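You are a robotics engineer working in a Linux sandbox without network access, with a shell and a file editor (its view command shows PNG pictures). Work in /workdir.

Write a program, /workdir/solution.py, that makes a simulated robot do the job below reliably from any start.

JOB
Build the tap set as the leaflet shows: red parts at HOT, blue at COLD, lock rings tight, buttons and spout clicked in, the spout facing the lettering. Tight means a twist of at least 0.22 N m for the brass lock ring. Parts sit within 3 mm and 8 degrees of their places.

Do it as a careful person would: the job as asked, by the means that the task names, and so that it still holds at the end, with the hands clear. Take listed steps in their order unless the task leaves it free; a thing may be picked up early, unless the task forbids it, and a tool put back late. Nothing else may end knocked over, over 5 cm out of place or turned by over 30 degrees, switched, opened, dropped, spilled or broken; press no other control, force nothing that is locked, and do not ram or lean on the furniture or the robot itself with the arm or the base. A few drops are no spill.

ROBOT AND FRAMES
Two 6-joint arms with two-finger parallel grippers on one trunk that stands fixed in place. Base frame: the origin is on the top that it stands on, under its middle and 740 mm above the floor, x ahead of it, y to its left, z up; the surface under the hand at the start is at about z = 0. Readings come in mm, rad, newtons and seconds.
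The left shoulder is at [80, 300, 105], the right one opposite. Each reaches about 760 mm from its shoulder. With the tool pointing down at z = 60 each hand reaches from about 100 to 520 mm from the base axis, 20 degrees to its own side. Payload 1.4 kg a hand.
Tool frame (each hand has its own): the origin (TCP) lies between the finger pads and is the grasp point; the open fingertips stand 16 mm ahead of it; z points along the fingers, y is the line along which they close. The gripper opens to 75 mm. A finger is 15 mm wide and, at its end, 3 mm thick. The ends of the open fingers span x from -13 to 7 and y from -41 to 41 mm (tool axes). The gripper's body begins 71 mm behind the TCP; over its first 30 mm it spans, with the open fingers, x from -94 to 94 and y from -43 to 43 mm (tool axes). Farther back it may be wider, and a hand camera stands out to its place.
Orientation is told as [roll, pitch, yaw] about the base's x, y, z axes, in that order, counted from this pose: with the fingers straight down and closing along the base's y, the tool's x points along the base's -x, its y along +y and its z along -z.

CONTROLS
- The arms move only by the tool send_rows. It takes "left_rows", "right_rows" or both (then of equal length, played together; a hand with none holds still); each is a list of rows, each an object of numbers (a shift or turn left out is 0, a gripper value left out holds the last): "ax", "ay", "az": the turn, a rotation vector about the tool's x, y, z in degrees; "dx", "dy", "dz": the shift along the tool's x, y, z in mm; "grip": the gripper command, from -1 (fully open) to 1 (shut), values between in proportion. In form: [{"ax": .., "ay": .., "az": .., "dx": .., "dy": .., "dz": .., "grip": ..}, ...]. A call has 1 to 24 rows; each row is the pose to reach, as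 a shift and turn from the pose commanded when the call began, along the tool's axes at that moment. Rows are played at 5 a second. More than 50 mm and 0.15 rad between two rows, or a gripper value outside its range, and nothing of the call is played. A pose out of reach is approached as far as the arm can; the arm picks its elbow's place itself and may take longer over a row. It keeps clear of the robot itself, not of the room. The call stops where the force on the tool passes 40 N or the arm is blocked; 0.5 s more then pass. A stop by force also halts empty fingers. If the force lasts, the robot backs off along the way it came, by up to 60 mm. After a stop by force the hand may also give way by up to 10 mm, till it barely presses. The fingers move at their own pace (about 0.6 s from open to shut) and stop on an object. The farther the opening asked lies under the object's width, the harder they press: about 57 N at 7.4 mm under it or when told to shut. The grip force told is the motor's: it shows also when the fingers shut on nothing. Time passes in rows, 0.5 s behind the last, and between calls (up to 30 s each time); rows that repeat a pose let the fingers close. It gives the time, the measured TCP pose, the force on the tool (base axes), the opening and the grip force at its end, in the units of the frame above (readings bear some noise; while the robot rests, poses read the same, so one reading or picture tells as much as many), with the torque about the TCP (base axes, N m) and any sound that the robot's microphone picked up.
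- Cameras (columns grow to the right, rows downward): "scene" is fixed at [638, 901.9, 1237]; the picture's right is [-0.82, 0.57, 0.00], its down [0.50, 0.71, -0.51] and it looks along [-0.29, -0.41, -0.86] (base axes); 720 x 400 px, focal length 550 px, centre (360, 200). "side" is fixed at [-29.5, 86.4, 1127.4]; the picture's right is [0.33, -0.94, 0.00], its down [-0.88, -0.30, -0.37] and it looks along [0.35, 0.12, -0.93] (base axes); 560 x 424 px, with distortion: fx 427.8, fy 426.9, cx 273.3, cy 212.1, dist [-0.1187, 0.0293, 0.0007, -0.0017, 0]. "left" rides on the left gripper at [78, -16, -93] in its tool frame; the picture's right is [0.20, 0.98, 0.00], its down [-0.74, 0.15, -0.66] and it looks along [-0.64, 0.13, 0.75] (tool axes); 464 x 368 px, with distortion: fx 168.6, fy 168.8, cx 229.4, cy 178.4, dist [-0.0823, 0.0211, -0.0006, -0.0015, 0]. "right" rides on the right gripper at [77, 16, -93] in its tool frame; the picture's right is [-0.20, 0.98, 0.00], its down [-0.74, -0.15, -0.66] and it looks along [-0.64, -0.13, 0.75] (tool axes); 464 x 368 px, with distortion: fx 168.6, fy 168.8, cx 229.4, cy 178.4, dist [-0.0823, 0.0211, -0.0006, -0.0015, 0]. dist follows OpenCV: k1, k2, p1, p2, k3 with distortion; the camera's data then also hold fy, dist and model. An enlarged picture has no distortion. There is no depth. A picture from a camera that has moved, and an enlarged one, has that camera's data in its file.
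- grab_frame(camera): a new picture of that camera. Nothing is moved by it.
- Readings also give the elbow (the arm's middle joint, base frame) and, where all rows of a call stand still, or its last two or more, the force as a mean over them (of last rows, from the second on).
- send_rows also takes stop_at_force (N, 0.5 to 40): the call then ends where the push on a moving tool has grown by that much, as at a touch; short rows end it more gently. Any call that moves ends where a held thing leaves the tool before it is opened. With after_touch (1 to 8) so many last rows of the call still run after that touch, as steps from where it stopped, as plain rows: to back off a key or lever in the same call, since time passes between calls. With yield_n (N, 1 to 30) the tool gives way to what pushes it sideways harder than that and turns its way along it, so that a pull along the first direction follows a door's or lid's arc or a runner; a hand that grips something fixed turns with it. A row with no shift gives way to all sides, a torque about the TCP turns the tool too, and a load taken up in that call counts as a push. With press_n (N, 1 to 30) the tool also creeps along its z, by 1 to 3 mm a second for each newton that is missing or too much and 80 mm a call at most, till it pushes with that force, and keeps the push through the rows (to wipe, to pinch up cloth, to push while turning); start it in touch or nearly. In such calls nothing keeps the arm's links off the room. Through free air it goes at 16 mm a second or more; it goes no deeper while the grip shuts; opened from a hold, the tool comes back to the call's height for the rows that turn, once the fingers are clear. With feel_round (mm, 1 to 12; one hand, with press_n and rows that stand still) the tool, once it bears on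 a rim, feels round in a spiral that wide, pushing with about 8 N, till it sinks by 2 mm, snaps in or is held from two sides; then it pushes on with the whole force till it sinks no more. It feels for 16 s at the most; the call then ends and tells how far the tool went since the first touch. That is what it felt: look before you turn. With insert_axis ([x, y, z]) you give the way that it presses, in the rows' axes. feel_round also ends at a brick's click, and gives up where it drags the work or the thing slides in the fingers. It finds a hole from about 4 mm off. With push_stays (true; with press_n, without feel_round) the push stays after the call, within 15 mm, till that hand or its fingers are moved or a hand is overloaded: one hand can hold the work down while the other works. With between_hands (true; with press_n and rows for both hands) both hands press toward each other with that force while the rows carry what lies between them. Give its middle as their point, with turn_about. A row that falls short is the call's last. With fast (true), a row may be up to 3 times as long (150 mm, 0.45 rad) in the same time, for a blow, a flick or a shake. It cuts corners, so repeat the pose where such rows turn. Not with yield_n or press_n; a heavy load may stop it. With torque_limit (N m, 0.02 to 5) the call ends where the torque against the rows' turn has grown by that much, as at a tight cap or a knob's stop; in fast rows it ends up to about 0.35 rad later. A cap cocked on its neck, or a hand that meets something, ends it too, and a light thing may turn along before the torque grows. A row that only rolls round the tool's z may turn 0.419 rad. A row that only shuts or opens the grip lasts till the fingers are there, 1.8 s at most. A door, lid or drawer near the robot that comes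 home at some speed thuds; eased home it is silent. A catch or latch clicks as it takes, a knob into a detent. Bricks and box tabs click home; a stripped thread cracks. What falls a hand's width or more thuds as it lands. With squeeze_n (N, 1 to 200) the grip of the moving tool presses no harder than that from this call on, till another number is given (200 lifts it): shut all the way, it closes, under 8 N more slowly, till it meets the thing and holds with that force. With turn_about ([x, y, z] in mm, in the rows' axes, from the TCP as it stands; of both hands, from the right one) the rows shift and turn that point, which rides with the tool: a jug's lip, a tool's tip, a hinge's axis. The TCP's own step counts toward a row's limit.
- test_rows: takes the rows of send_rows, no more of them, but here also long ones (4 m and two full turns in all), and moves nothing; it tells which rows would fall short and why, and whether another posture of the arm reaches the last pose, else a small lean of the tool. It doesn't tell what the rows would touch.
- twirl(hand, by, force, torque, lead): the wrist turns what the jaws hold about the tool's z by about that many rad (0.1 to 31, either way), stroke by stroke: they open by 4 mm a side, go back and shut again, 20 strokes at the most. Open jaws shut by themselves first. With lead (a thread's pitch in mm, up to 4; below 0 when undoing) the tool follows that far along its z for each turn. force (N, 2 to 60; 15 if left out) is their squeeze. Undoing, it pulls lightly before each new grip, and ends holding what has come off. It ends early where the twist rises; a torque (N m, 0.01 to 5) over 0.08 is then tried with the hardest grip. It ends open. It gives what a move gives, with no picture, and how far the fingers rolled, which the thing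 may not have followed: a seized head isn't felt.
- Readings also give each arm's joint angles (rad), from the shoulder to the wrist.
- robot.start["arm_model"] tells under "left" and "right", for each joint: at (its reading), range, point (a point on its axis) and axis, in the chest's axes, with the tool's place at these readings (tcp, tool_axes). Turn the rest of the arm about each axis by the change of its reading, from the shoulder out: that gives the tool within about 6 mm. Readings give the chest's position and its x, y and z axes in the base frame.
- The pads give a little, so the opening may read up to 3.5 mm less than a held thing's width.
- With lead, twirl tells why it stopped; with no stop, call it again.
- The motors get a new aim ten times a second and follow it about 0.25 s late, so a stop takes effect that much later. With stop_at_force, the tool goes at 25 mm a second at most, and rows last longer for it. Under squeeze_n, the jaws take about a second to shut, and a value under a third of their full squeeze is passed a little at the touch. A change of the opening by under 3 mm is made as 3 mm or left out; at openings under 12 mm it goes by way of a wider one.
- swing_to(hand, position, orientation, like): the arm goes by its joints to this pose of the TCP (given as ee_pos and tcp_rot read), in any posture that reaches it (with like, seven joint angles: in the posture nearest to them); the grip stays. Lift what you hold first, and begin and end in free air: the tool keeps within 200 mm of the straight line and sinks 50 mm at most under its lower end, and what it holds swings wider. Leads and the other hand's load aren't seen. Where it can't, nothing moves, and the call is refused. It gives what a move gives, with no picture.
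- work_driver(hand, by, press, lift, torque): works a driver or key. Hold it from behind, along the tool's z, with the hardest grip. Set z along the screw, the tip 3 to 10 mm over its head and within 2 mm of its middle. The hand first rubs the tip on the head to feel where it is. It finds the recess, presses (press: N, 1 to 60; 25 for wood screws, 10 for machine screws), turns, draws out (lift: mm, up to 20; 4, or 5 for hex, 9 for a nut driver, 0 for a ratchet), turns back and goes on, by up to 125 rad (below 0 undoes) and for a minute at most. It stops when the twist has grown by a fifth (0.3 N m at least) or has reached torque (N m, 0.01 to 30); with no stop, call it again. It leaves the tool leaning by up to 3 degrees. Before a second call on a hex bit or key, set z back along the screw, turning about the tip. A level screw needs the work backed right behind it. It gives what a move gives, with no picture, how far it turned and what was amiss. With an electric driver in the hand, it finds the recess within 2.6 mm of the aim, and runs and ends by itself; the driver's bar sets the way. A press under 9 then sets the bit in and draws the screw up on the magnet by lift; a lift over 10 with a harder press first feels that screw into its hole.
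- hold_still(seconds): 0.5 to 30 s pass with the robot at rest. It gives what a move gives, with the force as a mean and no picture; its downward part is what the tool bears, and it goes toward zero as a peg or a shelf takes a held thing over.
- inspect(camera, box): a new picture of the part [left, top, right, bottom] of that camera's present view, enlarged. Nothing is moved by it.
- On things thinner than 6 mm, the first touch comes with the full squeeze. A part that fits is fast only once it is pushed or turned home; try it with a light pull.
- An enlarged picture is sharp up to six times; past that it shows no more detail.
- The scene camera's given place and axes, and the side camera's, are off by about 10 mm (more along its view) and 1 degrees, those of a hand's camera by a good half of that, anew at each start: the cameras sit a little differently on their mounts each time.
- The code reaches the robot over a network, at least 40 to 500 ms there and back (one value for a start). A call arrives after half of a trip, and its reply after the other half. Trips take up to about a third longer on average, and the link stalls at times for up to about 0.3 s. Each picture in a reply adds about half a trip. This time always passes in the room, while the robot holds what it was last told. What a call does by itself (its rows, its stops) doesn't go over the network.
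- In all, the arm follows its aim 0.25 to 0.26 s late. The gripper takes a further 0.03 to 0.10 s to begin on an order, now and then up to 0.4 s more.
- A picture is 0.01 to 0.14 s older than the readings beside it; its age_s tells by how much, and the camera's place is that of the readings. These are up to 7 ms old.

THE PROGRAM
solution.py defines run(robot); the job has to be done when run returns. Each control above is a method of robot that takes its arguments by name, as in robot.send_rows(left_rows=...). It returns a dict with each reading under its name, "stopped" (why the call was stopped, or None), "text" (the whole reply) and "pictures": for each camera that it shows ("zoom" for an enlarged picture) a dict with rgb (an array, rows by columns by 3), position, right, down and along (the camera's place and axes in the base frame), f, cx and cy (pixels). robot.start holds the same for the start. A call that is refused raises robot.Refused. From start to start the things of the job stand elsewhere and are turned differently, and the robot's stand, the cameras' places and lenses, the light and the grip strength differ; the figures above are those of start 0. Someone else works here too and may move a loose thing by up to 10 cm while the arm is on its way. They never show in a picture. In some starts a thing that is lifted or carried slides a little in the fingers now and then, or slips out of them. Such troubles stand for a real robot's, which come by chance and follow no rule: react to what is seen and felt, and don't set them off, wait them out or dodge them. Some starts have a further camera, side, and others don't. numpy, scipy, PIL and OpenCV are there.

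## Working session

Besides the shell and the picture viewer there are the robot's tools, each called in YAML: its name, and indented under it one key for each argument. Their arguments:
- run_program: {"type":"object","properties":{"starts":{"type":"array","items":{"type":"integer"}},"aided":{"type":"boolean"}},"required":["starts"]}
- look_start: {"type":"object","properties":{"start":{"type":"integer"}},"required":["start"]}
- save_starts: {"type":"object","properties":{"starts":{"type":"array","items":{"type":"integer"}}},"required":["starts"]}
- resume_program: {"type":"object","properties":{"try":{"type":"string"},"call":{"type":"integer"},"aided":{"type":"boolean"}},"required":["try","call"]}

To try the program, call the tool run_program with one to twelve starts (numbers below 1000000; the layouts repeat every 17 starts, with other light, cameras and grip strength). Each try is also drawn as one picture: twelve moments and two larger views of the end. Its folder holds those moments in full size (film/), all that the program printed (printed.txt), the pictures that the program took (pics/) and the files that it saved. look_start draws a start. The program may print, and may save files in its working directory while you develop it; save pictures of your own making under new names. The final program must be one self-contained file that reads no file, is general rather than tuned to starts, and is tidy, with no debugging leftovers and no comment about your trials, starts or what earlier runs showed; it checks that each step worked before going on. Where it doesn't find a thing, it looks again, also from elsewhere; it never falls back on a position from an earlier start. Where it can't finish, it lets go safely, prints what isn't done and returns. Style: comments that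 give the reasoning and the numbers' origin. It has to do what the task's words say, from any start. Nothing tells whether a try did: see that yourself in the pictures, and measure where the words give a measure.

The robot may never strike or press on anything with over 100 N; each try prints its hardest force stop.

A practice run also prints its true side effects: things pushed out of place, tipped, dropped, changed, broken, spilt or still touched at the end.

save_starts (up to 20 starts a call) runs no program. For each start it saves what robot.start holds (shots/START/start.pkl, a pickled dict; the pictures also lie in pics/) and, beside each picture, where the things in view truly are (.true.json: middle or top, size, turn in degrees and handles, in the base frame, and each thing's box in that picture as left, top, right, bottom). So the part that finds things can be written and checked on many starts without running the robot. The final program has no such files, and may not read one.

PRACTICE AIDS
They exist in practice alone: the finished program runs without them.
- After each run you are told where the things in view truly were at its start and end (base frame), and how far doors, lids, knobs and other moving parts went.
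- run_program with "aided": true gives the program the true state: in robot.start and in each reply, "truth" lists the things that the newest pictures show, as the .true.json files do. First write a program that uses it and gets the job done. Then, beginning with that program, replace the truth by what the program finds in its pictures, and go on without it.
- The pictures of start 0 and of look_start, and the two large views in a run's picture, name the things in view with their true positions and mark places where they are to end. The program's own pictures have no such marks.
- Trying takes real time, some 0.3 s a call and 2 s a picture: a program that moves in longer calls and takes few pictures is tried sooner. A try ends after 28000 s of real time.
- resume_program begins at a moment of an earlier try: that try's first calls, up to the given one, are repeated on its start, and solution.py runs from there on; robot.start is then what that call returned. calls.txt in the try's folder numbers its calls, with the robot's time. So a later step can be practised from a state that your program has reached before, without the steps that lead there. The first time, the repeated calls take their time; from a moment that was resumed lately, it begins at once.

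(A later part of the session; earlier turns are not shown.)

```bash
cd /workdir && wc -l src/*.py dev/*.py && cat src/a_core.py
```

```text
   452 src/a_core.py
    99 src/b_shapes.py
   148 src/b_things.py
   181 src/c_fit.py
    51 src/d_colour.py
   100 src/e_room.py
    74 src/f_calib.py
   120 src/f_search.py
   165 src/g_bench.py
   257 src/h_find.py
   161 src/i_work.py
   260 src/j_fit.py
    38 dev/aided.py
     2 dev/build.py
    28 dev/bundle.py
    85 dev/cal1.py
    38 dev/cal2.py
    33 dev/cal3.py
    14 dev/cmp.py
    75 dev/devlog.py
    18 dev/draw.py
     4 dev/ed.py
    49 dev/exp.py
     4 dev/fake.py
    42 dev/feas.py
     7 dev/full.py
    16 dev/geo.py
    29 dev/geo2.py
    20 dev/geo3.py
    30 dev/kin.py
    23 dev/ld.py
    55 dev/lib0.py
    20 dev/lm.py
    25 dev/lm2.py
    86 dev/man.py
    17 dev/mont.py
    42 dev/parts0.py
    19 dev/s1.py
    21 dev/s2.py
     9 dev/s3.py
    14 dev/s4.py
    16 dev/s5.py
    53 dev/selfc.py
    20 dev/stuck.py
    23 dev/t1.py
    24 dev/t2.py
    18 dev/t3.py
    21 dev/t4.py
    30 dev/t5.py
    18 dev/t6.py
    20 dev/t7.py
    26 dev/t8.py
    16 dev/t9.py
  2090 dev/tap.py
     9 dev/v1.py
    24 dev/v2.py
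  5339 total
import collections
import functools
import itertools

import cv2
import numpy as np
from scipy.optimize import least_squares
from scipy.spatial.transform import Rotation

# ----------------------------------------------------------------------------------------------
# Poses: 4 x 4 matrices, in mm. Most helpers also take stacks of them.
# ----------------------------------------------------------------------------------------------

DOWN = np.diag([-1.0, 1.0, -1.0, 1.0])      # the tool at roll = pitch = yaw = 0


def shift(x=0.0, y=0.0, z=0.0):
    x, y, z = np.broadcast_arrays(x, y, z)
    T = np.tile(np.eye(4), x.shape + (1, 1))
    T[..., 0, 3], T[..., 1, 3], T[..., 2, 3] = x, y, z
    return T


def turn(axis, degrees):
    a = np.radians(degrees)
    i, j = {'x': (1, 2), 'y': (2, 0), 'z': (0, 1)}[axis]
    T = np.tile(np.eye(4), np.shape(a) + (1, 1))
    T[..., i, i] = T[..., j, j] = np.cos(a)
    T[..., j, i], T[..., i, j] = np.sin(a), -np.sin(a)
    return T


def step(v):
    """The pose for a shift v[:3] in mm and a rotation vector v[3:] in degrees."""
    v = np.asarray(v, float)
    T = shift(v[..., 0], v[..., 1], v[..., 2])
    T[..., :3, :3] = Rotation.from_rotvec(v[..., 3:].reshape(-1, 3), degrees=True).as_matrix().reshape(v.shape[:-1] + (3, 3))
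    return T


def gap(A, B):
    """The step that leads from A to B, along A's axes."""
    D = inv(A) @ B
    return np.concatenate([D[..., :3, 3], Rotation.from_matrix(D[..., :3, :3]).as_rotvec(degrees=True)], axis=-1)


def lever(B):
    """The matrix that turns a small step of a pose A into the step of the pose A @ B."""
    return np.array([gap(B, step(v) @ B) for v in 0.01 * np.eye(6)]).T / 0.01


def carry(T, points):
    return np.asarray(points, float) @ np.swapaxes(T[..., :3, :3], -1, -2) + (
        T[..., None, :3, 3] if T.ndim > 2 else T[:3, 3])


def unit(v):
    return v / (norm(v, axis=-1, keepdims=True) + 1e-12)


def heading(v):
    return np.degrees(np.arctan2(v[..., 1], v[..., 0]))


def wrap(degrees, period=360.0):
    return (degrees + period / 2) % period - period / 2


def angle(a, b):
    return np.degrees(np.arccos(np.clip(np.sum(unit(a) * unit(b), axis=-1), -1, 1)))


def line(A, B, stride=25.0, twist=6.0):
    """Poses on the straight way from A (left out) to B, at most stride mm or twist degrees apart."""
    d = gap(A, B)
    n = int(max(1, np.ceil(norm(d[:3]) / stride), np.ceil(norm(d[3:]) / twist)))
    return np.array([A @ step(d * k / n) for k in range(1, n + 1)])


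def tool_at(point, facing, lean=0.0):
    """The tool with its fingers leaning from straight down toward the heading 'facing'."""
    point = np.asarray(point, float)
    return shift(*np.moveaxis(point, -1, 0)) @ turn('z', facing) @ turn('y', -np.asarray(lean)) @ DOWN


inv = np.linalg.inv
norm = np.linalg.norm
UP = np.array([0.0, 0.0, 1.0])


class Trouble(Exception):
    """A step did not work; the text says what was seen or felt."""


class Stopped(Trouble):
    """The robot ended a move early."""


# ----------------------------------------------------------------------------------------------
# Pictures
# ----------------------------------------------------------------------------------------------

def camera_pose(picture):
    T = shift(*picture['position'])
    T[:3, :3] = Rotation.from_matrix(np.c_[picture['right'], picture['down'], picture['along']]).as_matrix()
    return T


class View:
    """A picture. That of a hand's camera keeps the arm's reading, so its place follows the calibration."""

    def __init__(self, picture, arm=None):
        self.rgb = picture['rgb']
        self.size = np.array(self.rgb.shape[1::-1])
        self.focal = np.array([picture['f'], picture.get('fy', picture['f'])])
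        self.centre = np.array([picture['cx'], picture['cy']])
        self.dist = np.array(picture.get('dist', np.zeros(5)), float)
        self.arm, self.pose = arm, camera_pose(picture)
        if arm:
            self.read = self.pose @ inv(arm.told_mount)
            self.opening = arm.opening
            self.update()

    def update(self):
        self.hand = self.arm.true_pose(self.read)
        self.pose = self.hand @ self.arm.mount

    @property
    def eye(self):
        return self.pose[:3, 3]

    def project(self, points):
        """Pixels of points in the base frame; far outside the picture for those out of view."""
        X = (points - self.eye) @ self.pose[:3, :3]
        xy = X[..., :2] / np.maximum(X[..., 2:], 1e-3)
        r2 = np.sum(xy * xy, axis=-1, keepdims=True)
        xy = np.where(r2 < 6.0, xy, 50.0)       # the lens formula folds back beyond the field of view
        if self.dist.any():
            k1, k2, p1, p2, k3 = self.dist
            r2, x, y = np.minimum(r2, 6.0), xy[..., :1], xy[..., 1:]
            xy = xy * (1 + r2 * (k1 + r2 * (k2 + r2 * k3))) + np.concatenate(
                [2 * p1 * x * y + p2 * (r2 + 2 * x * x), p1 * (r2 + 2 * y * y) + 2 * p2 * x * y], axis=-1)
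        return xy * self.focal + self.centre

    def inside(self, pixels, border=3):
        return np.all((pixels >= border) & (pixels <= self.size - 1 - border), axis=-1)

    def rays(self, pixels):
        pixels = np.asarray(pixels, float)
        xy = ((pixels - self.centre) / self.focal).reshape(-1, 1, 2)
        if self.dist.any():
            xy = cv2.undistortPointsIter(xy, np.eye(3), self.dist, None, None, (cv2.TERM_CRITERIA_COUNT, 20, 0))
        d = np.c_[xy.reshape(-1, 2), np.ones(len(xy))] @ self.pose[:3, :3].T
        return unit(d).reshape(pixels.shape[:-1] + (3,))

    def on_ray(self, rays, z):
        return self.eye + rays * ((z - self.eye[2]) / np.minimum(rays[..., 2], -1e-3))[..., None]

    def at_height(self, pixels, z):
        return self.on_ray(self.rays(pixels), z)

    def own(self):
        """The hand's own parts in this view, as (shape, pose)."""
        return hand_parts(self.hand, self.opening)

    def scale(self, point):
        """Pixels a millimetre at this point."""
        return self.focal[0] / max((point - self.eye) @ self.pose[:3, 2], 10.0)


# ----------------------------------------------------------------------------------------------
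# The arms
# ----------------------------------------------------------------------------------------------

# Measured on the arms: how far each joint trails its aim (degrees, at a reach of 200 mm), and its stiffness (N m a degree).
FRICTION = np.array([0.2, 0.33, 0.25, 0.28, 0.25, 0.25])
STIFFNESS = np.radians([80, 80, 80, 10, 10, 10])


def as_row(values):
    return dict(zip(('dx', 'dy', 'dz', 'ax', 'ay', 'az'), map(float, values)))


class Link:
    """The robot, with the newest of all its readings and all sounds that it has heard."""

    def __init__(self, robot):
        self.robot, self.readings, self.sounds = robot, dict(robot.start), ''

    def call(self, control, **arguments):
        reply = getattr(self.robot, control)(**arguments)
        self.readings.update(reply)
        self.sounds += ' %s' % reply['heard'] if reply.get('heard') else ''
        return reply

    @property
    def clicked(self):
        """Whether a catch has snapped in and has not popped out since."""
        return self.sounds.rfind('snap') > self.sounds.rfind('pop')


class Arm:
    """Kinematics, calibration and moves of one arm. Poses are true ones unless they are called 'read'.

    Joint angles, in degrees, are: heading, shoulder, elbow, wrist pitch, wrist swing, wrist roll.
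    """

    def __init__(self, link, name):
        self.link, self.name = link, name
        start = link.robot.start
        model = start['arm_model'][name]
        used = [i for i, (low, high) in enumerate(model['range']) if high > low]
        points = np.array(model['point'])[used] + start['chest position']
        axes = unit(np.array(model['axis'])[used])
        tool = shift(*(np.array(model['tcp']) + start['chest position']))
        tool[:3, :3] = Rotation.from_matrix(np.array(model['tool_axes']).T).as_matrix()
        # The last two axes meet in the wrist's centre, so the joints can be solved in closed form.
        wrist = points[4] + axes[4] * ((points[5] - points[4]) @ axes[4])
        self.base = np.r_[points[0][:2], points[1][2]]
        self.shoulder = norm(points[1] - self.base)
        self.links = [norm(points[2] - points[1]), norm(points[3] - points[2]), norm(wrist - points[3])]
        self.wrist = carry(inv(tool), wrist)
        at = self.joints(tool)
        sense = np.sign(np.sum(self.chain(at)[2] * axes, axis=1))
        room = np.degrees(np.array(model['range'])[used] - np.array(model['at'])[used, None])
        self.limits = np.sort(at[:, None] + sense[:, None] * room, axis=1)
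        self.side = np.sign(self.base[1])
        self.first, self.command, self.sag = self.read, self.read, np.zeros(6)
        self.load = self.held = None      # the thing in the fingers, and its pose in the tool's frame
        self.told_mount = inv(self.read) @ camera_pose(start['pictures'][name])
        self.set_errors(np.zeros(21))

    # -- kinematics

    def chain(self, q):
        """The tool's pose, and a point on each joint's axis and that axis."""
        q = np.moveaxis(np.asarray(q, float), -1, 0)
        frames = [shift(*self.base) @ turn('z', q[0])]
        frames.append(frames[-1] @ shift(x=self.shoulder) @ turn('y', q[1]))
        frames.append(frames[-1] @ shift(z=self.links[0]) @ turn('y', q[2]))
        frames.append(frames[-1] @ shift(z=self.links[1]) @ turn('y', q[3]))
        frames.append(frames[-1] @ shift(z=self.links[2]) @ turn('x', q[4]))
        frames.append(frames[-1] @ turn('z', q[5]))
        points = np.stack([f[..., :3, 3] for f in frames], axis=-2)
        axes = np.stack([f[..., :3, k] for f, k in zip(frames, (2, 1, 1, 1, 0, 2))], axis=-2)
        return frames[-1] @ shift(*-self.wrist), points, axes

    def joints(self, T):
        """The joint angles for a pose, elbow up; beyond the arm's length, those of the arm stretched toward it."""
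        centre = T[..., :3, :3] @ self.wrist + T[..., :3, 3] - self.base
        first = heading(centre)
        R = turn('z', -first) @ T
        pitch = np.arctan2(R[..., 0, 2], R[..., 2, 2]) % (2 * np.pi)
        swing = -np.arcsin(np.clip(R[..., 1, 2], -1, 1))
        roll = np.arctan2(R[..., 1, 0], R[..., 1, 1])
        upper, fore, hand = self.links
        out = norm(centre[..., :2], axis=-1) - self.shoulder - hand * np.sin(pitch)
        high = centre[..., 2] - hand * np.cos(pitch)
        elbow = np.arccos(np.clip((out ** 2 + high ** 2 - upper ** 2 - fore ** 2) / (2 * upper * fore), -1, 1))
        shoulder = np.arctan2(out, high) - np.arctan2(fore * np.sin(elbow), upper + fore * np.cos(elbow))
        rest = np.degrees([shoulder, elbow, pitch - shoulder - elbow, swing, roll])
        return np.stack([first, *rest], axis=-1)

    def room(self, T):
        """Degrees that the motor nearest to its end has left in this true pose. An elbow bent by under 24
        degrees counts as at its end, since the arm then swings instead of coming to rest. Also counted, at 0.6
        degrees a mm, is the room before the arm is so folded that the robot refuses: it keeps a point behind
        the camera some 85 mm from the upper arm's axis and from the foot's."""
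        q = self.motors(T)
        foot, shoulder, elbow = np.moveaxis(self.chain(q)[1][..., :3, :], -2, 0)
        rooms = [np.minimum(q - self.limits[:, 0], self.limits[:, 1] - q).min(axis=-1), 0.7 * (q[..., 2] - 24)]
        point = (T @ shift(41, 0, -117))[..., :3, 3] - shoulder
        for way in (unit(elbow - shoulder), unit(foot * [1, 1, 0] - shoulder)):
            rooms.append(0.6 * (norm(point - way * np.maximum(np.sum(point * way, axis=-1, keepdims=True), 0), axis=-1) - 80))
        return np.min(rooms, axis=0)

    def friction(self, q):
        """The shoulder's friction grows with the weight's lever; that of the other joints hardly changes."""
        reach = norm(self.chain(q)[0][:2, 3] - self.base[:2])
        return FRICTION * [1, max(reach / 200, 1), 1, 1, 1, 1]

    # -- calibration

    def set_errors(self, errors):
        """Six of the camera's mount, the six motors' zeros, the give of four joints, five of the arm's foot."""
        self.errors = errors
        self.mount = self.told_mount @ step(errors[:6])
        self.foot = shift(*self.base[:2]) @ step(np.r_[errors[16:], 0]) @ shift(*-self.base[:2])

    def joint_errors(self, q):
        # A joint gives in proportion to the weight's lever about it. The masses (kg) of upper arm,
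        # forearm, wrist and gripper are rough: their scale goes into the fitted give (degrees a N m).
        tool, points, axes = self.chain(q)
        masses = ((1.2, (points[..., 1, :] + points[..., 2, :]) / 2, 2), (1.0, (points[..., 2, :] + points[..., 3, :]) / 2, 3),
                  (0.4, points[..., 4, :], 4), (0.9, points[..., 5, :] + 70 * tool[..., :3, 2], 6))
        torque = np.zeros(np.shape(q))
        for kg, centre, carried_by in masses:
            lever = np.cross(centre[..., None, :] - points, -UP)
            torque += kg * 9.81e-3 * np.sum(lever * axes, axis=-1) * (np.arange(6) < carried_by)
        return self.errors[6:12] + np.r_[0, self.errors[12:16], 0] * torque

    def true_pose(self, read):
        q = self.joints(read)
        return self.foot @ self.chain(q + self.joint_errors(q))[0]

    def motors(self, true):
        """The angles that the motors read in this true pose."""
        q = self.joints(inv(self.foot) @ true)
        return q - self.joint_errors(q - self.joint_errors(q))

    # -- readings

    @property
    def read(self):
        readings = self.link.readings
        T = shift(*readings[self.name + '_ee_pos'])
        T[:3, :3] = Rotation.from_euler('xyz', readings[self.name + '_tcp_rot']).as_matrix()
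        return T @ DOWN

    @property
    def pose(self):
        return self.true_pose(self.read)

    @property
    def opening(self):
        return self.link.readings[self.name + '_opening']

    def lens(self, pose=None):
        """A view for working out pixels only: that of the camera with the hand in this pose."""
        view = View(self.link.robot.start['pictures'][self.name])
        view.pose = (self.pose if pose is None else pose) @ self.mount
        return view

    def look(self):
        return View(self.link.call('grab_frame', camera=self.name)['pictures'][self.name], self)

    def zoom(self, box):
        reply = self.link.call('inspect', camera=self.name, box=[int(round(v)) for v in np.clip(box, 0, np.tile(self.lens().size, 2))])
        return View(reply['pictures']['zoom'], self)

    # -- moves

    def play(self, goals, rest=0, **options):
        """Command these read poses, in as many rows as they need, and rest some rows at the last."""
        reads = [self.command]
        for T in goals:
            reads.extend(line(reads[-1], T, 45.0, 8.2))      # a row may be 50 mm and 8.6 degrees long
        reads += reads[-1:] * rest
        part, later = reads[1:25], reads[25:]
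        reply = self.link.call('send_rows', **{self.name + '_rows': [as_row(gap(self.command, T)) for T in part]}, **options)
        self.command = part[-1]
        if reply['stopped']:
            self.anchor()
            raise Stopped('the %s arm stopped: %s' % (self.name, reply['stopped']))
        if any('out of reach' in key for key in reply):      # by a little, or only on the way, this does no harm
            self.anchor()
            if norm(gap(self.read, part[-1])[:3]) > (60 if later else 12):
                raise Stopped('the %s arm cannot get there' % self.name)
        if later:
            self.play(later, **options)

    def allows(self, poses):
        """Whether the robot would let the hand go through these true poses: it knows its own body best."""
        reads = self.chain(self.motors(np.asarray(poses)))[0][::-(len(poses) // 25 + 1)][::-1]
        return 'fall short' not in self.link.robot.test_rows(**{self.name + '_rows': [as_row(gap(self.command, T)) for T in reads]})['text']

    def may_work_at(self, poses):
        """Whether the hand may come from above and go through these true poses, even 5 mm nearer to its foot."""
        poses = shift(*unit((self.base - poses[0][:3, 3]) * [1, 1, 0]) * 5) @ np.asarray(poses)
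        first = self.joints(poses[0])
        above = self.chain(np.r_[first[0], -10, 95, 75, first[4:]])[0]
        way = [*self.joint_way(self.pose, above, 150)[::-3][::-1], *self.joint_way(above, poses[0], 60)[::-2][::-1], *poses[1:]]
        return self.allows(way[-24:])

    def aim(self, angles, **options):
        limited = np.clip(angles, *(self.limits + [0.5, -0.5]).T)
        self.play(self.chain(limited)[0], **options)

    def follow(self, poses, rest=2):
        """Go through true poses, then let the soft joints come to rest for some rows."""
        self.aim(self.motors(np.asarray(poses)) + self.sag, rest=rest)

    def settle(self, goal, within=0.8, tries=3):
        """Come to rest close to a true pose, in free air. A sway that dies away leaves each joint in
        the middle of its friction; what is left then is the arm's sag, which later aims allow for."""
        q = self.motors(goal)
        sways = np.multiply.outer([1, -0.85, 0.7, -0.55, 0.4, -0.25, 0, 0], 2.2 * self.friction(q))
        for _ in range(tries):
            self.aim(q + self.sag + sways)
            self.sag = np.clip(self.sag + 0.6 * (q - self.joints(self.read)), -1.5, 1.5)
            if norm(gap(self.pose, goal)[:3]) < within:
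                break

    def glide(self, poses, push=0.0, point=None, **options):
        """Follow true poses closely: each joint is aimed ahead by its friction. With a push (N, straight
        down through the point) each is also aimed as far beyond as that force will bend it back."""
        q = self.motors(np.asarray(poses))
        ahead = self.friction(q[-1]) * np.tanh(np.diff(q, axis=0, prepend=[self.joints(self.read)]) / 0.15)
        tool, points, axes = self.chain(q[-1])
        at = tool[:3, 3] if point is None else carry(inv(self.foot), point)
        bend = np.sum(np.cross(at - points, -UP) * axes, axis=-1) / 1000 / STIFFNESS
        aims = q + self.sag + ahead + np.multiply.outer(np.broadcast_to(push, len(q)), bend)
        return self.aim([*aims, aims[-1]], **options)

    def reach(self, goal, within=0.9):
        """Go straight to a true pose near things, where there is no room to sway."""
        self.glide(line(self.pose, goal, 8.0, 4.0))
        for _ in range(4):
            if not within < norm(gap(self.pose, goal)[:3]) < 10:      # farther off, something is in the way
                break
            self.sag = np.clip(self.sag + 0.3 * (self.motors(goal) - self.joints(self.read)), -1.5, 1.5)
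            self.glide([goal])

    def anchor(self):
        """Make the commanded pose known again after a stop, by commanding the pose that is read."""
        readings, read = self.link.readings, self.read
        try:
            self.link.call('swing_to', hand=self.name, position=readings[self.name + '_ee_pos'],
                           orientation=readings[self.name + '_tcp_rot'], like=readings[self.name + '_joint angles'])
        except self.link.robot.Refused:
            pass
        self.command = read

    def joint_way(self, A, B, stride=35.0):
        """Poses from A to B with all joints turning evenly, which stays within their ranges."""
        a, b = self.joints(A), self.joints(B)
        coarse = self.chain(np.linspace(a, b, 6))[0]
        length = sum(max(norm(d[:3]) / stride, norm(d[3:]) / 7.0) for d in map(gap, coarse[:-1], coarse[1:]))
        return self.chain(np.linspace(a, b, int(length) + 2)[1:])[0]

    def set_grip(self, opening, **options):
        row = {'grip': float(np.clip(1 - 2 * opening / 75.0, -1, 1))}
        return self.link.call('send_rows', **{self.name + '_rows': [row, row]}, **options)

    def around(self, facing, reach, z, lean, roll=0.0):
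        """A pose given from this arm's base; headings count toward the arm's own side."""
        a = np.radians(facing * self.side)
        point = np.stack([self.base[0] + reach * np.cos(a), self.base[1] + reach * np.sin(a), z + 0 * a], axis=-1)
        return tool_at(point, facing * self.side, lean) @ turn('z', roll)

    def bones(self, poses):
        """Points on the axes of the forearm and of the upper arm's far half, with the hand in these poses."""
        shares = np.array([0.5, 0.75, 1, 1.2, 1.4, 1.6, 1.8, 2])
        return np.maximum(1 - np.abs(shares[:, None] - np.arange(3)), 0) @ self.chain(self.joints(poses))[1][..., 1:4, :]

    def limbs(self, pose):
        """The upper arm and the forearm with the hand in this pose, as (shape, pose)."""
        _, points, axes = self.chain(self.joints(pose))
        ways = unit(points[2:4] - points[1:3])
        frames = shift(*points[1:3].T)
        frames[:, :3, :3] = np.stack([np.cross(axes[1:3], ways), axes[1:3], ways], axis=-1)
        return [(LIMB, frame) for frame in frames]
```

```bash
cd /workdir && cat src/b_shapes.py src/b_things.py
```

```text
# ----------------------------------------------------------------------------------------------
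# Shapes
# ----------------------------------------------------------------------------------------------

TABLE, CREAM, WOOD, BRASS, GOLD, CHROME, RED, BLUE, DARK = range(9)


class Shape:
    """A surface of quadrilaterals, made of skins. A skin is a stack of rings of corners, each ring
    counterclockwise seen from the next, with the material of each band between two rings."""

    def __init__(self, *skins):
        self.skins = skins
        quads, materials, ends, sides = [], [], [], []
        for rings, paint in skins:
            after = np.roll(rings, -1, axis=1)
            index = sum(map(len, quads)) + np.arange(rings[1:, :, 0].size).reshape(len(rings) - 1, -1)
            quads.append(np.stack([rings[:-1], after[:-1], after[1:], rings[1:]], axis=2).reshape(-1, 4, 3))
            materials.append(np.repeat(np.broadcast_to(paint, len(index)), index.shape[1]))
            ends += [np.stack(pair, axis=2).reshape(-1, 2, 3) for pair in ((rings[1:-1], after[1:-1]), (rings[:-1], rings[1:]))]
            sides += [np.stack(pair, axis=2).reshape(-1, 2) for pair in ((index[:-1], index[1:]), (np.roll(index, 1, axis=1), index))]
        self.quads, self.materials, self.ends, self.sides = map(np.concatenate, (quads, materials, ends, sides))
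        across = np.cross(self.quads[:, 2] - self.quads[:, 0], self.quads[:, 3] - self.quads[:, 1])
        self.areas, self.normals, self.middles = norm(across, axis=1) / 2, unit(across), self.quads.mean(axis=1)
        one, other = self.sides.T
        self.sharp = (angle(self.normals[one], self.normals[other]) > 28) | (self.materials[one] != self.materials[other])
        self.sharp &= (self.materials[one] != DARK) | (self.materials[other] != DARK)      # these creases do not show
        corners = self.quads.reshape(-1, 3)
        self.low, self.high = corners.min(axis=0), corners.max(axis=0)
        self.middle, self.radius = (self.low + self.high) / 2, norm(self.high - self.low) / 2

    def __add__(self, other):
        return Shape(*self.skins, *other.skins)

    def moved(self, T):
        order = 1 if np.linalg.det(T) > 0 else -1
        return Shape(*((carry(T, rings[:, ::order]), paint) for rings, paint in self.skins))

    def facing(self, eye):
        return np.sum((eye - self.middles) * self.normals, axis=1) > 0

    def hides(self, eye, points):
        """Which points lie behind the surface, seen from the eye."""
        hidden = np.zeros(len(points), bool)
        rays = points - eye
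        rays = rays - 0.6 * unit(rays)      # a point must not be hidden by the face that it lies on
        near = norm(np.cross(unit(rays), self.middle - eye), axis=1) < self.radius
        quads = self.quads[self.facing(eye)] - eye
        if near.any() and len(quads):
            # A ray meets a face where it is a sum of the rays to its corners with no negative share.
            walls = np.cross(np.roll(quads, -1, axis=1), quads)
            within = np.all(walls.astype(np.float32) @ rays[near].T.astype(np.float32) >= 0, axis=1)
            normals = self.normals[self.facing(eye)]
            behind = normals @ rays[near].T < np.sum(normals * quads.mean(axis=1), axis=1)[:, None]
            hidden[near] = np.any(within & behind, axis=0)
        return hidden

    def edges(self, eye, spacing):
        """Marks on the outline and the creases in sight: the number of the edge and the place along it."""
        front = self.facing(eye)[self.sides]
        chosen = np.flatnonzero((front[:, 0] != front[:, 1]) | (front[:, 0] & self.sharp))
        a, b = np.moveaxis(self.ends[chosen], 1, 0)
        lengths = norm(np.cross(b - a, unit(a - eye)), axis=1)
        total = np.cumsum(lengths)
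        places = np.arange(spacing / 2, total[-1], spacing)
        k = np.searchsorted(total, places)
        numbers, along = chosen[k], 1 - (total[k] - places) / lengths[k]
        seen = ~self.hides(eye, self.marks(numbers, along)[0])
        return numbers[seen], along[seen]

    def marks(self, numbers, along):
        a, b = np.moveaxis(self.ends[numbers], 1, 0)
        return a + (b - a) * along[:, None], unit(b - a)

    def scatter(self, count):
        """Points spread evenly over the surface, with the number of the face that each lies on."""
        total = np.cumsum(self.areas)
        faces = np.searchsorted(total, (np.arange(count) + 0.5) * total[-1] / count)
        u, v = (np.arange(count)[:, None] * [0.7549, 0.5698] % 1).T[..., None]      # an even 2-D sequence
        a, b, c, d = np.moveaxis(self.quads[faces], 1, 0)
        return (a + (b - a) * u) * (1 - v) + (d + (c - d) * u) * v, faces


def lathe(outline, paint, corners=40):
    """A turned body, from its (radius, height) outline drawn upward on the outside."""
    a = np.arange(corners) * 2 * np.pi / corners
    r, z = np.array(outline, float).T[..., None]
    return Shape((np.stack([r * np.cos(a), r * np.sin(a), z + 0 * a], axis=-1), paint))


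def prism(sections, paint):
    """A body with flat sides, from its (x from, x to, y from, y to, z) sections, closed at both ends."""
    rings = [[(x0, y0, z), (x1, y0, z), (x1, y1, z), (x0, y1, z)] for x0, x1, y0, y1, z in sections]
    caps = [np.tile(np.mean(ring, axis=0), (4, 1)) for ring in (rings[0], rings[-1])]
    return Shape((np.array([caps[0], *rings, caps[1]], float), paint))


def block(x0, x1, y0, y1, z0, z1, paint):
    return prism([(x0, x1, y0, y1, z0), (x0, x1, y0, y1, z1)], paint)
# The finger's sections from its root to its tip, for the finger on the +y side with its pad at y = 0.
FINGER = [(-72, 9, 3.2, 29, -66), (-62, 7.8, 2.5, 22.6, -55), (-25.8, 7.4, -0.4, 6.3, -15.2), (-7.1, 7.7, -0.4, 1.75, 9.7),
          (-4, 5.5, -0.4, 1.7, 11.7)]
TIP = 14.0      # the fingers touch a table this far ahead of the TCP, a little beyond what is seen of them
MIRROR = np.diag([1.0, -1.0, 1.0, 1.0])
BODY = block(-92, 12, -43, 43, -130, -68, DARK)
CAMERA = block(55, 96, -35, 35, -125, -74, DARK)
WRIST = block(-90, 2, -45, 45, -215, -130, DARK)
LIMB = lathe([(0, -50), (55, -50), (55, 300), (0, 300)], DARK, 12)


@functools.lru_cache(64)
def fingers(opening, sections=5):
    finger = prism(FINGER[-sections:], DARK).moved(shift(y=opening / 2))
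    return finger + finger.moved(MIRROR)


def hand_parts(hand, opening):
    return [(fingers(round(opening, 1)), hand), (BODY, hand)]


# The deck's frame: the origin on its top at the middle seat, x away from the lettering, y toward HOT.
DECK_HEIGHT, SEAT_HEIGHT, SEAT_PITCH = 56.3, 13.0, 100.0
SEAT = lathe([(9.5, 0), (13.55, 0), (13.55, SEAT_HEIGHT), (9.5, SEAT_HEIGHT), (9.5, 0)], BRASS)
DECK = (block(-58.1, 49.5, -159.8, 159.8, -17.4, 0, CREAM) + block(-58.1, 49.5, -159.8, -142, -DECK_HEIGHT, -17.4, CREAM)
        + block(-58.1, 49.5, 142, 159.8, -DECK_HEIGHT, -17.4, CREAM)
        + SEAT.moved(shift(y=-SEAT_PITCH)) + SEAT + SEAT.moved(shift(y=SEAT_PITCH)))


def valve_shape(colour):
    body = [(0, 0), (8.1, 0), (8.9, 0.8), (8.9, 7.9), (8.9, 22), (12.5, 22), (12.5, 25), (7, 25), (7, 31.9), (5, 34), (5, 44), (0, 44)]
    return (lathe(body, [colour] * 3 + [BRASS] * 4 + [colour] * 2 + [BRASS] * 2, 32)
            + prism([(-3.5, 3.5, -3.5, 3.5, 44), (-3.5, 3.5, -3.5, 3.5, 63.8), (-2.6, 2.6, -2.6, 2.6, 66.3)], BRASS)
            + lathe([(2.6, 66.3), (2.6, 75.2), (1.8, 76), (0, 76)], BRASS, 16))


def handle_shape():
    shape = lathe([(5, 0), (10.1, 0), (10.1, 5), (13.8, 7.3), (16.6, 12.3), (16.7, 16.8), (14.8, 22.1), (9, 22.6), (6, 22.6)], GOLD, 32)
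    shape += Shape((np.array([[(-k, -k, z), (k, -k, z), (k, k, z), (-k, k, z)] for k, z in ((6, 22.6), (3.75, 22.6), (3.75, 0), (6, 0))], float), GOLD))
    arm = lathe([(3.9, 13), (5.6, 24), (4.5, 27), (0, 28.3)], CHROME, 16).moved(shift(z=14.8) @ turn('y', 90))
    return sum((arm.moved(turn('z', a)) for a in (0, 90, 180, 270)), shape)


SPOUT_RISE, SPOUT_BEND, SPOUT_ARC = 81.7, 39.5, 148.3


def along_spout(degrees):
    """The frame on the spout's tube this far round its bend, with z along the tube."""
    return shift(x=-SPOUT_BEND, z=SPOUT_RISE) @ turn('y', -np.asarray(degrees, float)) @ shift(x=SPOUT_BEND)


def spout_shape():
    spigot = [(0, 0), (7.7, 0)] + [(8.9, z) for z in (1.2, 6.2, 7.8, 13.2, 14.8, 21)]      # with two rubber rings
    foot = lathe(spigot + [(16.3, 21), (16.3, 23), (10.5, 27), (10.5, SPOUT_RISE)], [BRASS] * 3 + [DARK, BRASS] * 2 + [CHROME] * 4, 24)
    bend = Shape((carry(along_spout(np.linspace(0, SPOUT_ARC, 15)), carry(turn('z', np.arange(24) * 15), [(10.5, 0, 0)])[:, 0]), CHROME))
    return foot + bend + lathe([(10.5, 0), (12, 0), (12, 14.3), (0, 14.3)], GOLD, 24).moved(along_spout(SPOUT_ARC))


def across(z, turns=36):
    """Pinches across a part's axis at this height: frames whose y is the line along which fingers close."""
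    return shift(z=z) @ turn('z', np.arange(turns) * 360 / turns)


# The tool's poses in the part's frame before and after the fingers shut, their openings then, and a cost.
Grips = collections.namedtuple('Grips', 'before after openings widths costs')


class Kind:
    """A kind of thing. Its frame has the origin in the middle of its underside, and z up as it is fitted.

    period: the turn about z after which it looks the same, 0 for a round one.
    pinches: where it can be taken, as (frames, width, cost).
    rests: the ways in which it lies still on a table, as (turn about x, turn about y).
    over, home: its height above the deck while it is aimed, and once it is fitted.
    proud: how far above home it may stand when it has entered its seat but is not yet pushed in.
    """

    def __init__(self, name, shape, period, pinches=(), rests=((0, 0),), over=0.0, home=0.0, proud=2.5):
        self.name, self.shape, self.period, self.pinches = name, shape, period, pinches
        self.over, self.home, self.proud = over, home, proud
        self.rests = [self.grounded(turn('x', x) @ turn('y', y) @ shift(*-shape.middle)) for x, y in rests]
        self.turns = turn('z', np.arange(0, 360, period if 0 < period < 360 else 10))

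    def grounded(self, pose):
        """This pose, raised or lowered till the thing touches the table."""
        return shift(z=-carry(pose, self.shape.quads)[..., 2].min()) @ pose

    def seen_resting(self, pose, eye, level):
        """This pose, moved along the line of sight, which a picture tells least, till it rests at this level."""
        way = carry(pose, self.shape.middle) - eye
        return shift(*way * (level + self.grounded(pose)[2, 3] - pose[2, 3]) / way[2]) @ pose

    def grips(self):
        """All grips that take the part at a pinch and touch it nowhere else. The tips reach 2 to 11 mm past the
        pinch and may be 4 mm off its middle, to get at a part that is hemmed in; a deep bite in the middle is
        safest. As a last resort, one finger of the wide open hand draws a squat, round part to the other."""
        pitch, bite, aside = np.array(list(itertools.product(np.arange(-180, 180, 7.5), (2, 5, 8, 11), (-4, 0, 4)))).T
        points, found = cloud(self.shape, self.shape.radius / 12), []
        heights, backs, outsides = np.array([(z, x, y) for x, _, _, y, z in FINGER]).T
        for frames, width, cost in self.pinches:
            far = (75 - width) / 2 - 6
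            for frame in frames:
                tools = frame @ turn('y', -pitch) @ DOWN @ shift(x=aside, z=bite - TIP)
                x, y, z = np.moveaxis(carry(inv(tools), points), -1, 0)
                beside = (np.abs(y) > width / 2 + 1) & (np.abs(y) < opening_for(width) / 2 + np.interp(z, heights, outsides) + 2)
                fouled = beside & (z < TIP + 1) & (x < 10) & (x > np.interp(z, heights, backs) - 2) | (z < heights[0] + 6)
                free = ~fouled.any(axis=1)
                for drawn in (0, -far, far) if self.period == 0 and far > 8 else (0,):
                    found.append(np.broadcast_arrays(opening_for(width + 2 * abs(drawn)), width, drawn, (cost + 2.5 * (11 - bite) + 7 * np.abs(aside))[free]) + (tools[free],))
        openings, widths, drawn, costs, tools = map(np.concatenate, zip(*found))
        return Grips(tools @ shift(y=drawn), tools, openings, widths, costs + 60 * (drawn != 0))


def opening_for(width):
    return np.minimum(np.round(width + 16), 75)


# The valve's top pin ends 68 mm above the deck, so parts that go over it are aimed from a little higher.
RED_VALVE, BLUE_VALVE = VALVES = tuple(Kind(name + ' valve', valve_shape(colour), 90, [(across(56, 4), 7, 0), (across(61, 4), 7, 20)], over=24, home=-8.3)
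                         for name, colour in (('red', RED), ('blue', BLUE)))
RING = Kind('lock ring', lathe([(16, 0), (17.8, 0), (18, 15), (17, 16), (7.6, 16), (7.6, 13), (14, 13), (14, 0), (16, 0)], BRASS), 0,
            [(across(9), 36, 0)], over=76, home=9.2)
BELL = Kind('bell cover', lathe([(23, 0), (27, 0), (27, 2.9), (22.4, 5.9), (22.5, 22), (20.8, 27.5), (18.7, 32.3), (16.4, 35), (13.4, 36.7),
                                 (5.5, 38), (5.5, 35.5), (12, 34.5), (15, 32.8), (17, 30.5), (19.5, 24), (20, 0), (23, 0)], CHROME), 0, [(across(19), 45, 0)], over=76)
HANDLE = Kind('cross handle', handle_shape(), 90, [(across(15.5, 4), 56.6, 0), (turn('z', 45) @ across(15.5, 4), 33.4, 20)], over=76, home=38)
RED_BUTTON, BLUE_BUTTON = BUTTONS = tuple(Kind(name + ' button', lathe([(0, 0), (8.5, 0), (8.5, 11), (7.2, 12.5), (0, 12.5)], colour, 32), 0,
                                [(across(8), 17, 0)], over=76, home=60, proud=4.5) for name, colour in (('red', RED), ('blue', BLUE)))
COLLAR = Kind('collar', lathe([(20, 0), (27, 0), (27, 8.9), (18.9, 14), (14.05, 14), (14.05, 0), (20, 0)], GOLD), 0, [(across(6.5), 54, 0)], over=36)
SPOUT = Kind('spout', spout_shape(), 360,
             [(across(z, 24), 21, 0) for z in (55, 75)] + [(along_spout(a) @ across(0, 24), 21, a / 10) for a in range(15, 140, 20)],
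             rests=((93, 0), (-93, 0)), over=26, home=-8, proud=14)
BLOCK = Kind('block', block(-35, 35, -100, 100, 0, 26, WOOD), 180)
HOLE_FLOOR = 5.0      # mm over the table, in the block's holes
LEAFLET = Kind('leaflet', prism([(-210, 210, -96.5, 96, 0), (-210, 210, 90, 96.5, 265)], CREAM), 360)


class Thing:
    def __init__(self, kind, pose):
        self.kind, self.shape, self.pose, self.fitted = kind, kind.shape, pose, False

    def move_to(self, seen):
        """Take the place and turn of this pose, but stay on the same support: a picture tells heights worst."""
        self.pose = shift(z=self.pose[2, 3] - self.kind.grounded(self.pose)[2, 3]) @ self.kind.grounded(seen)

    @property
    def middle(self):
        return carry(self.pose, self.shape.middle)
```

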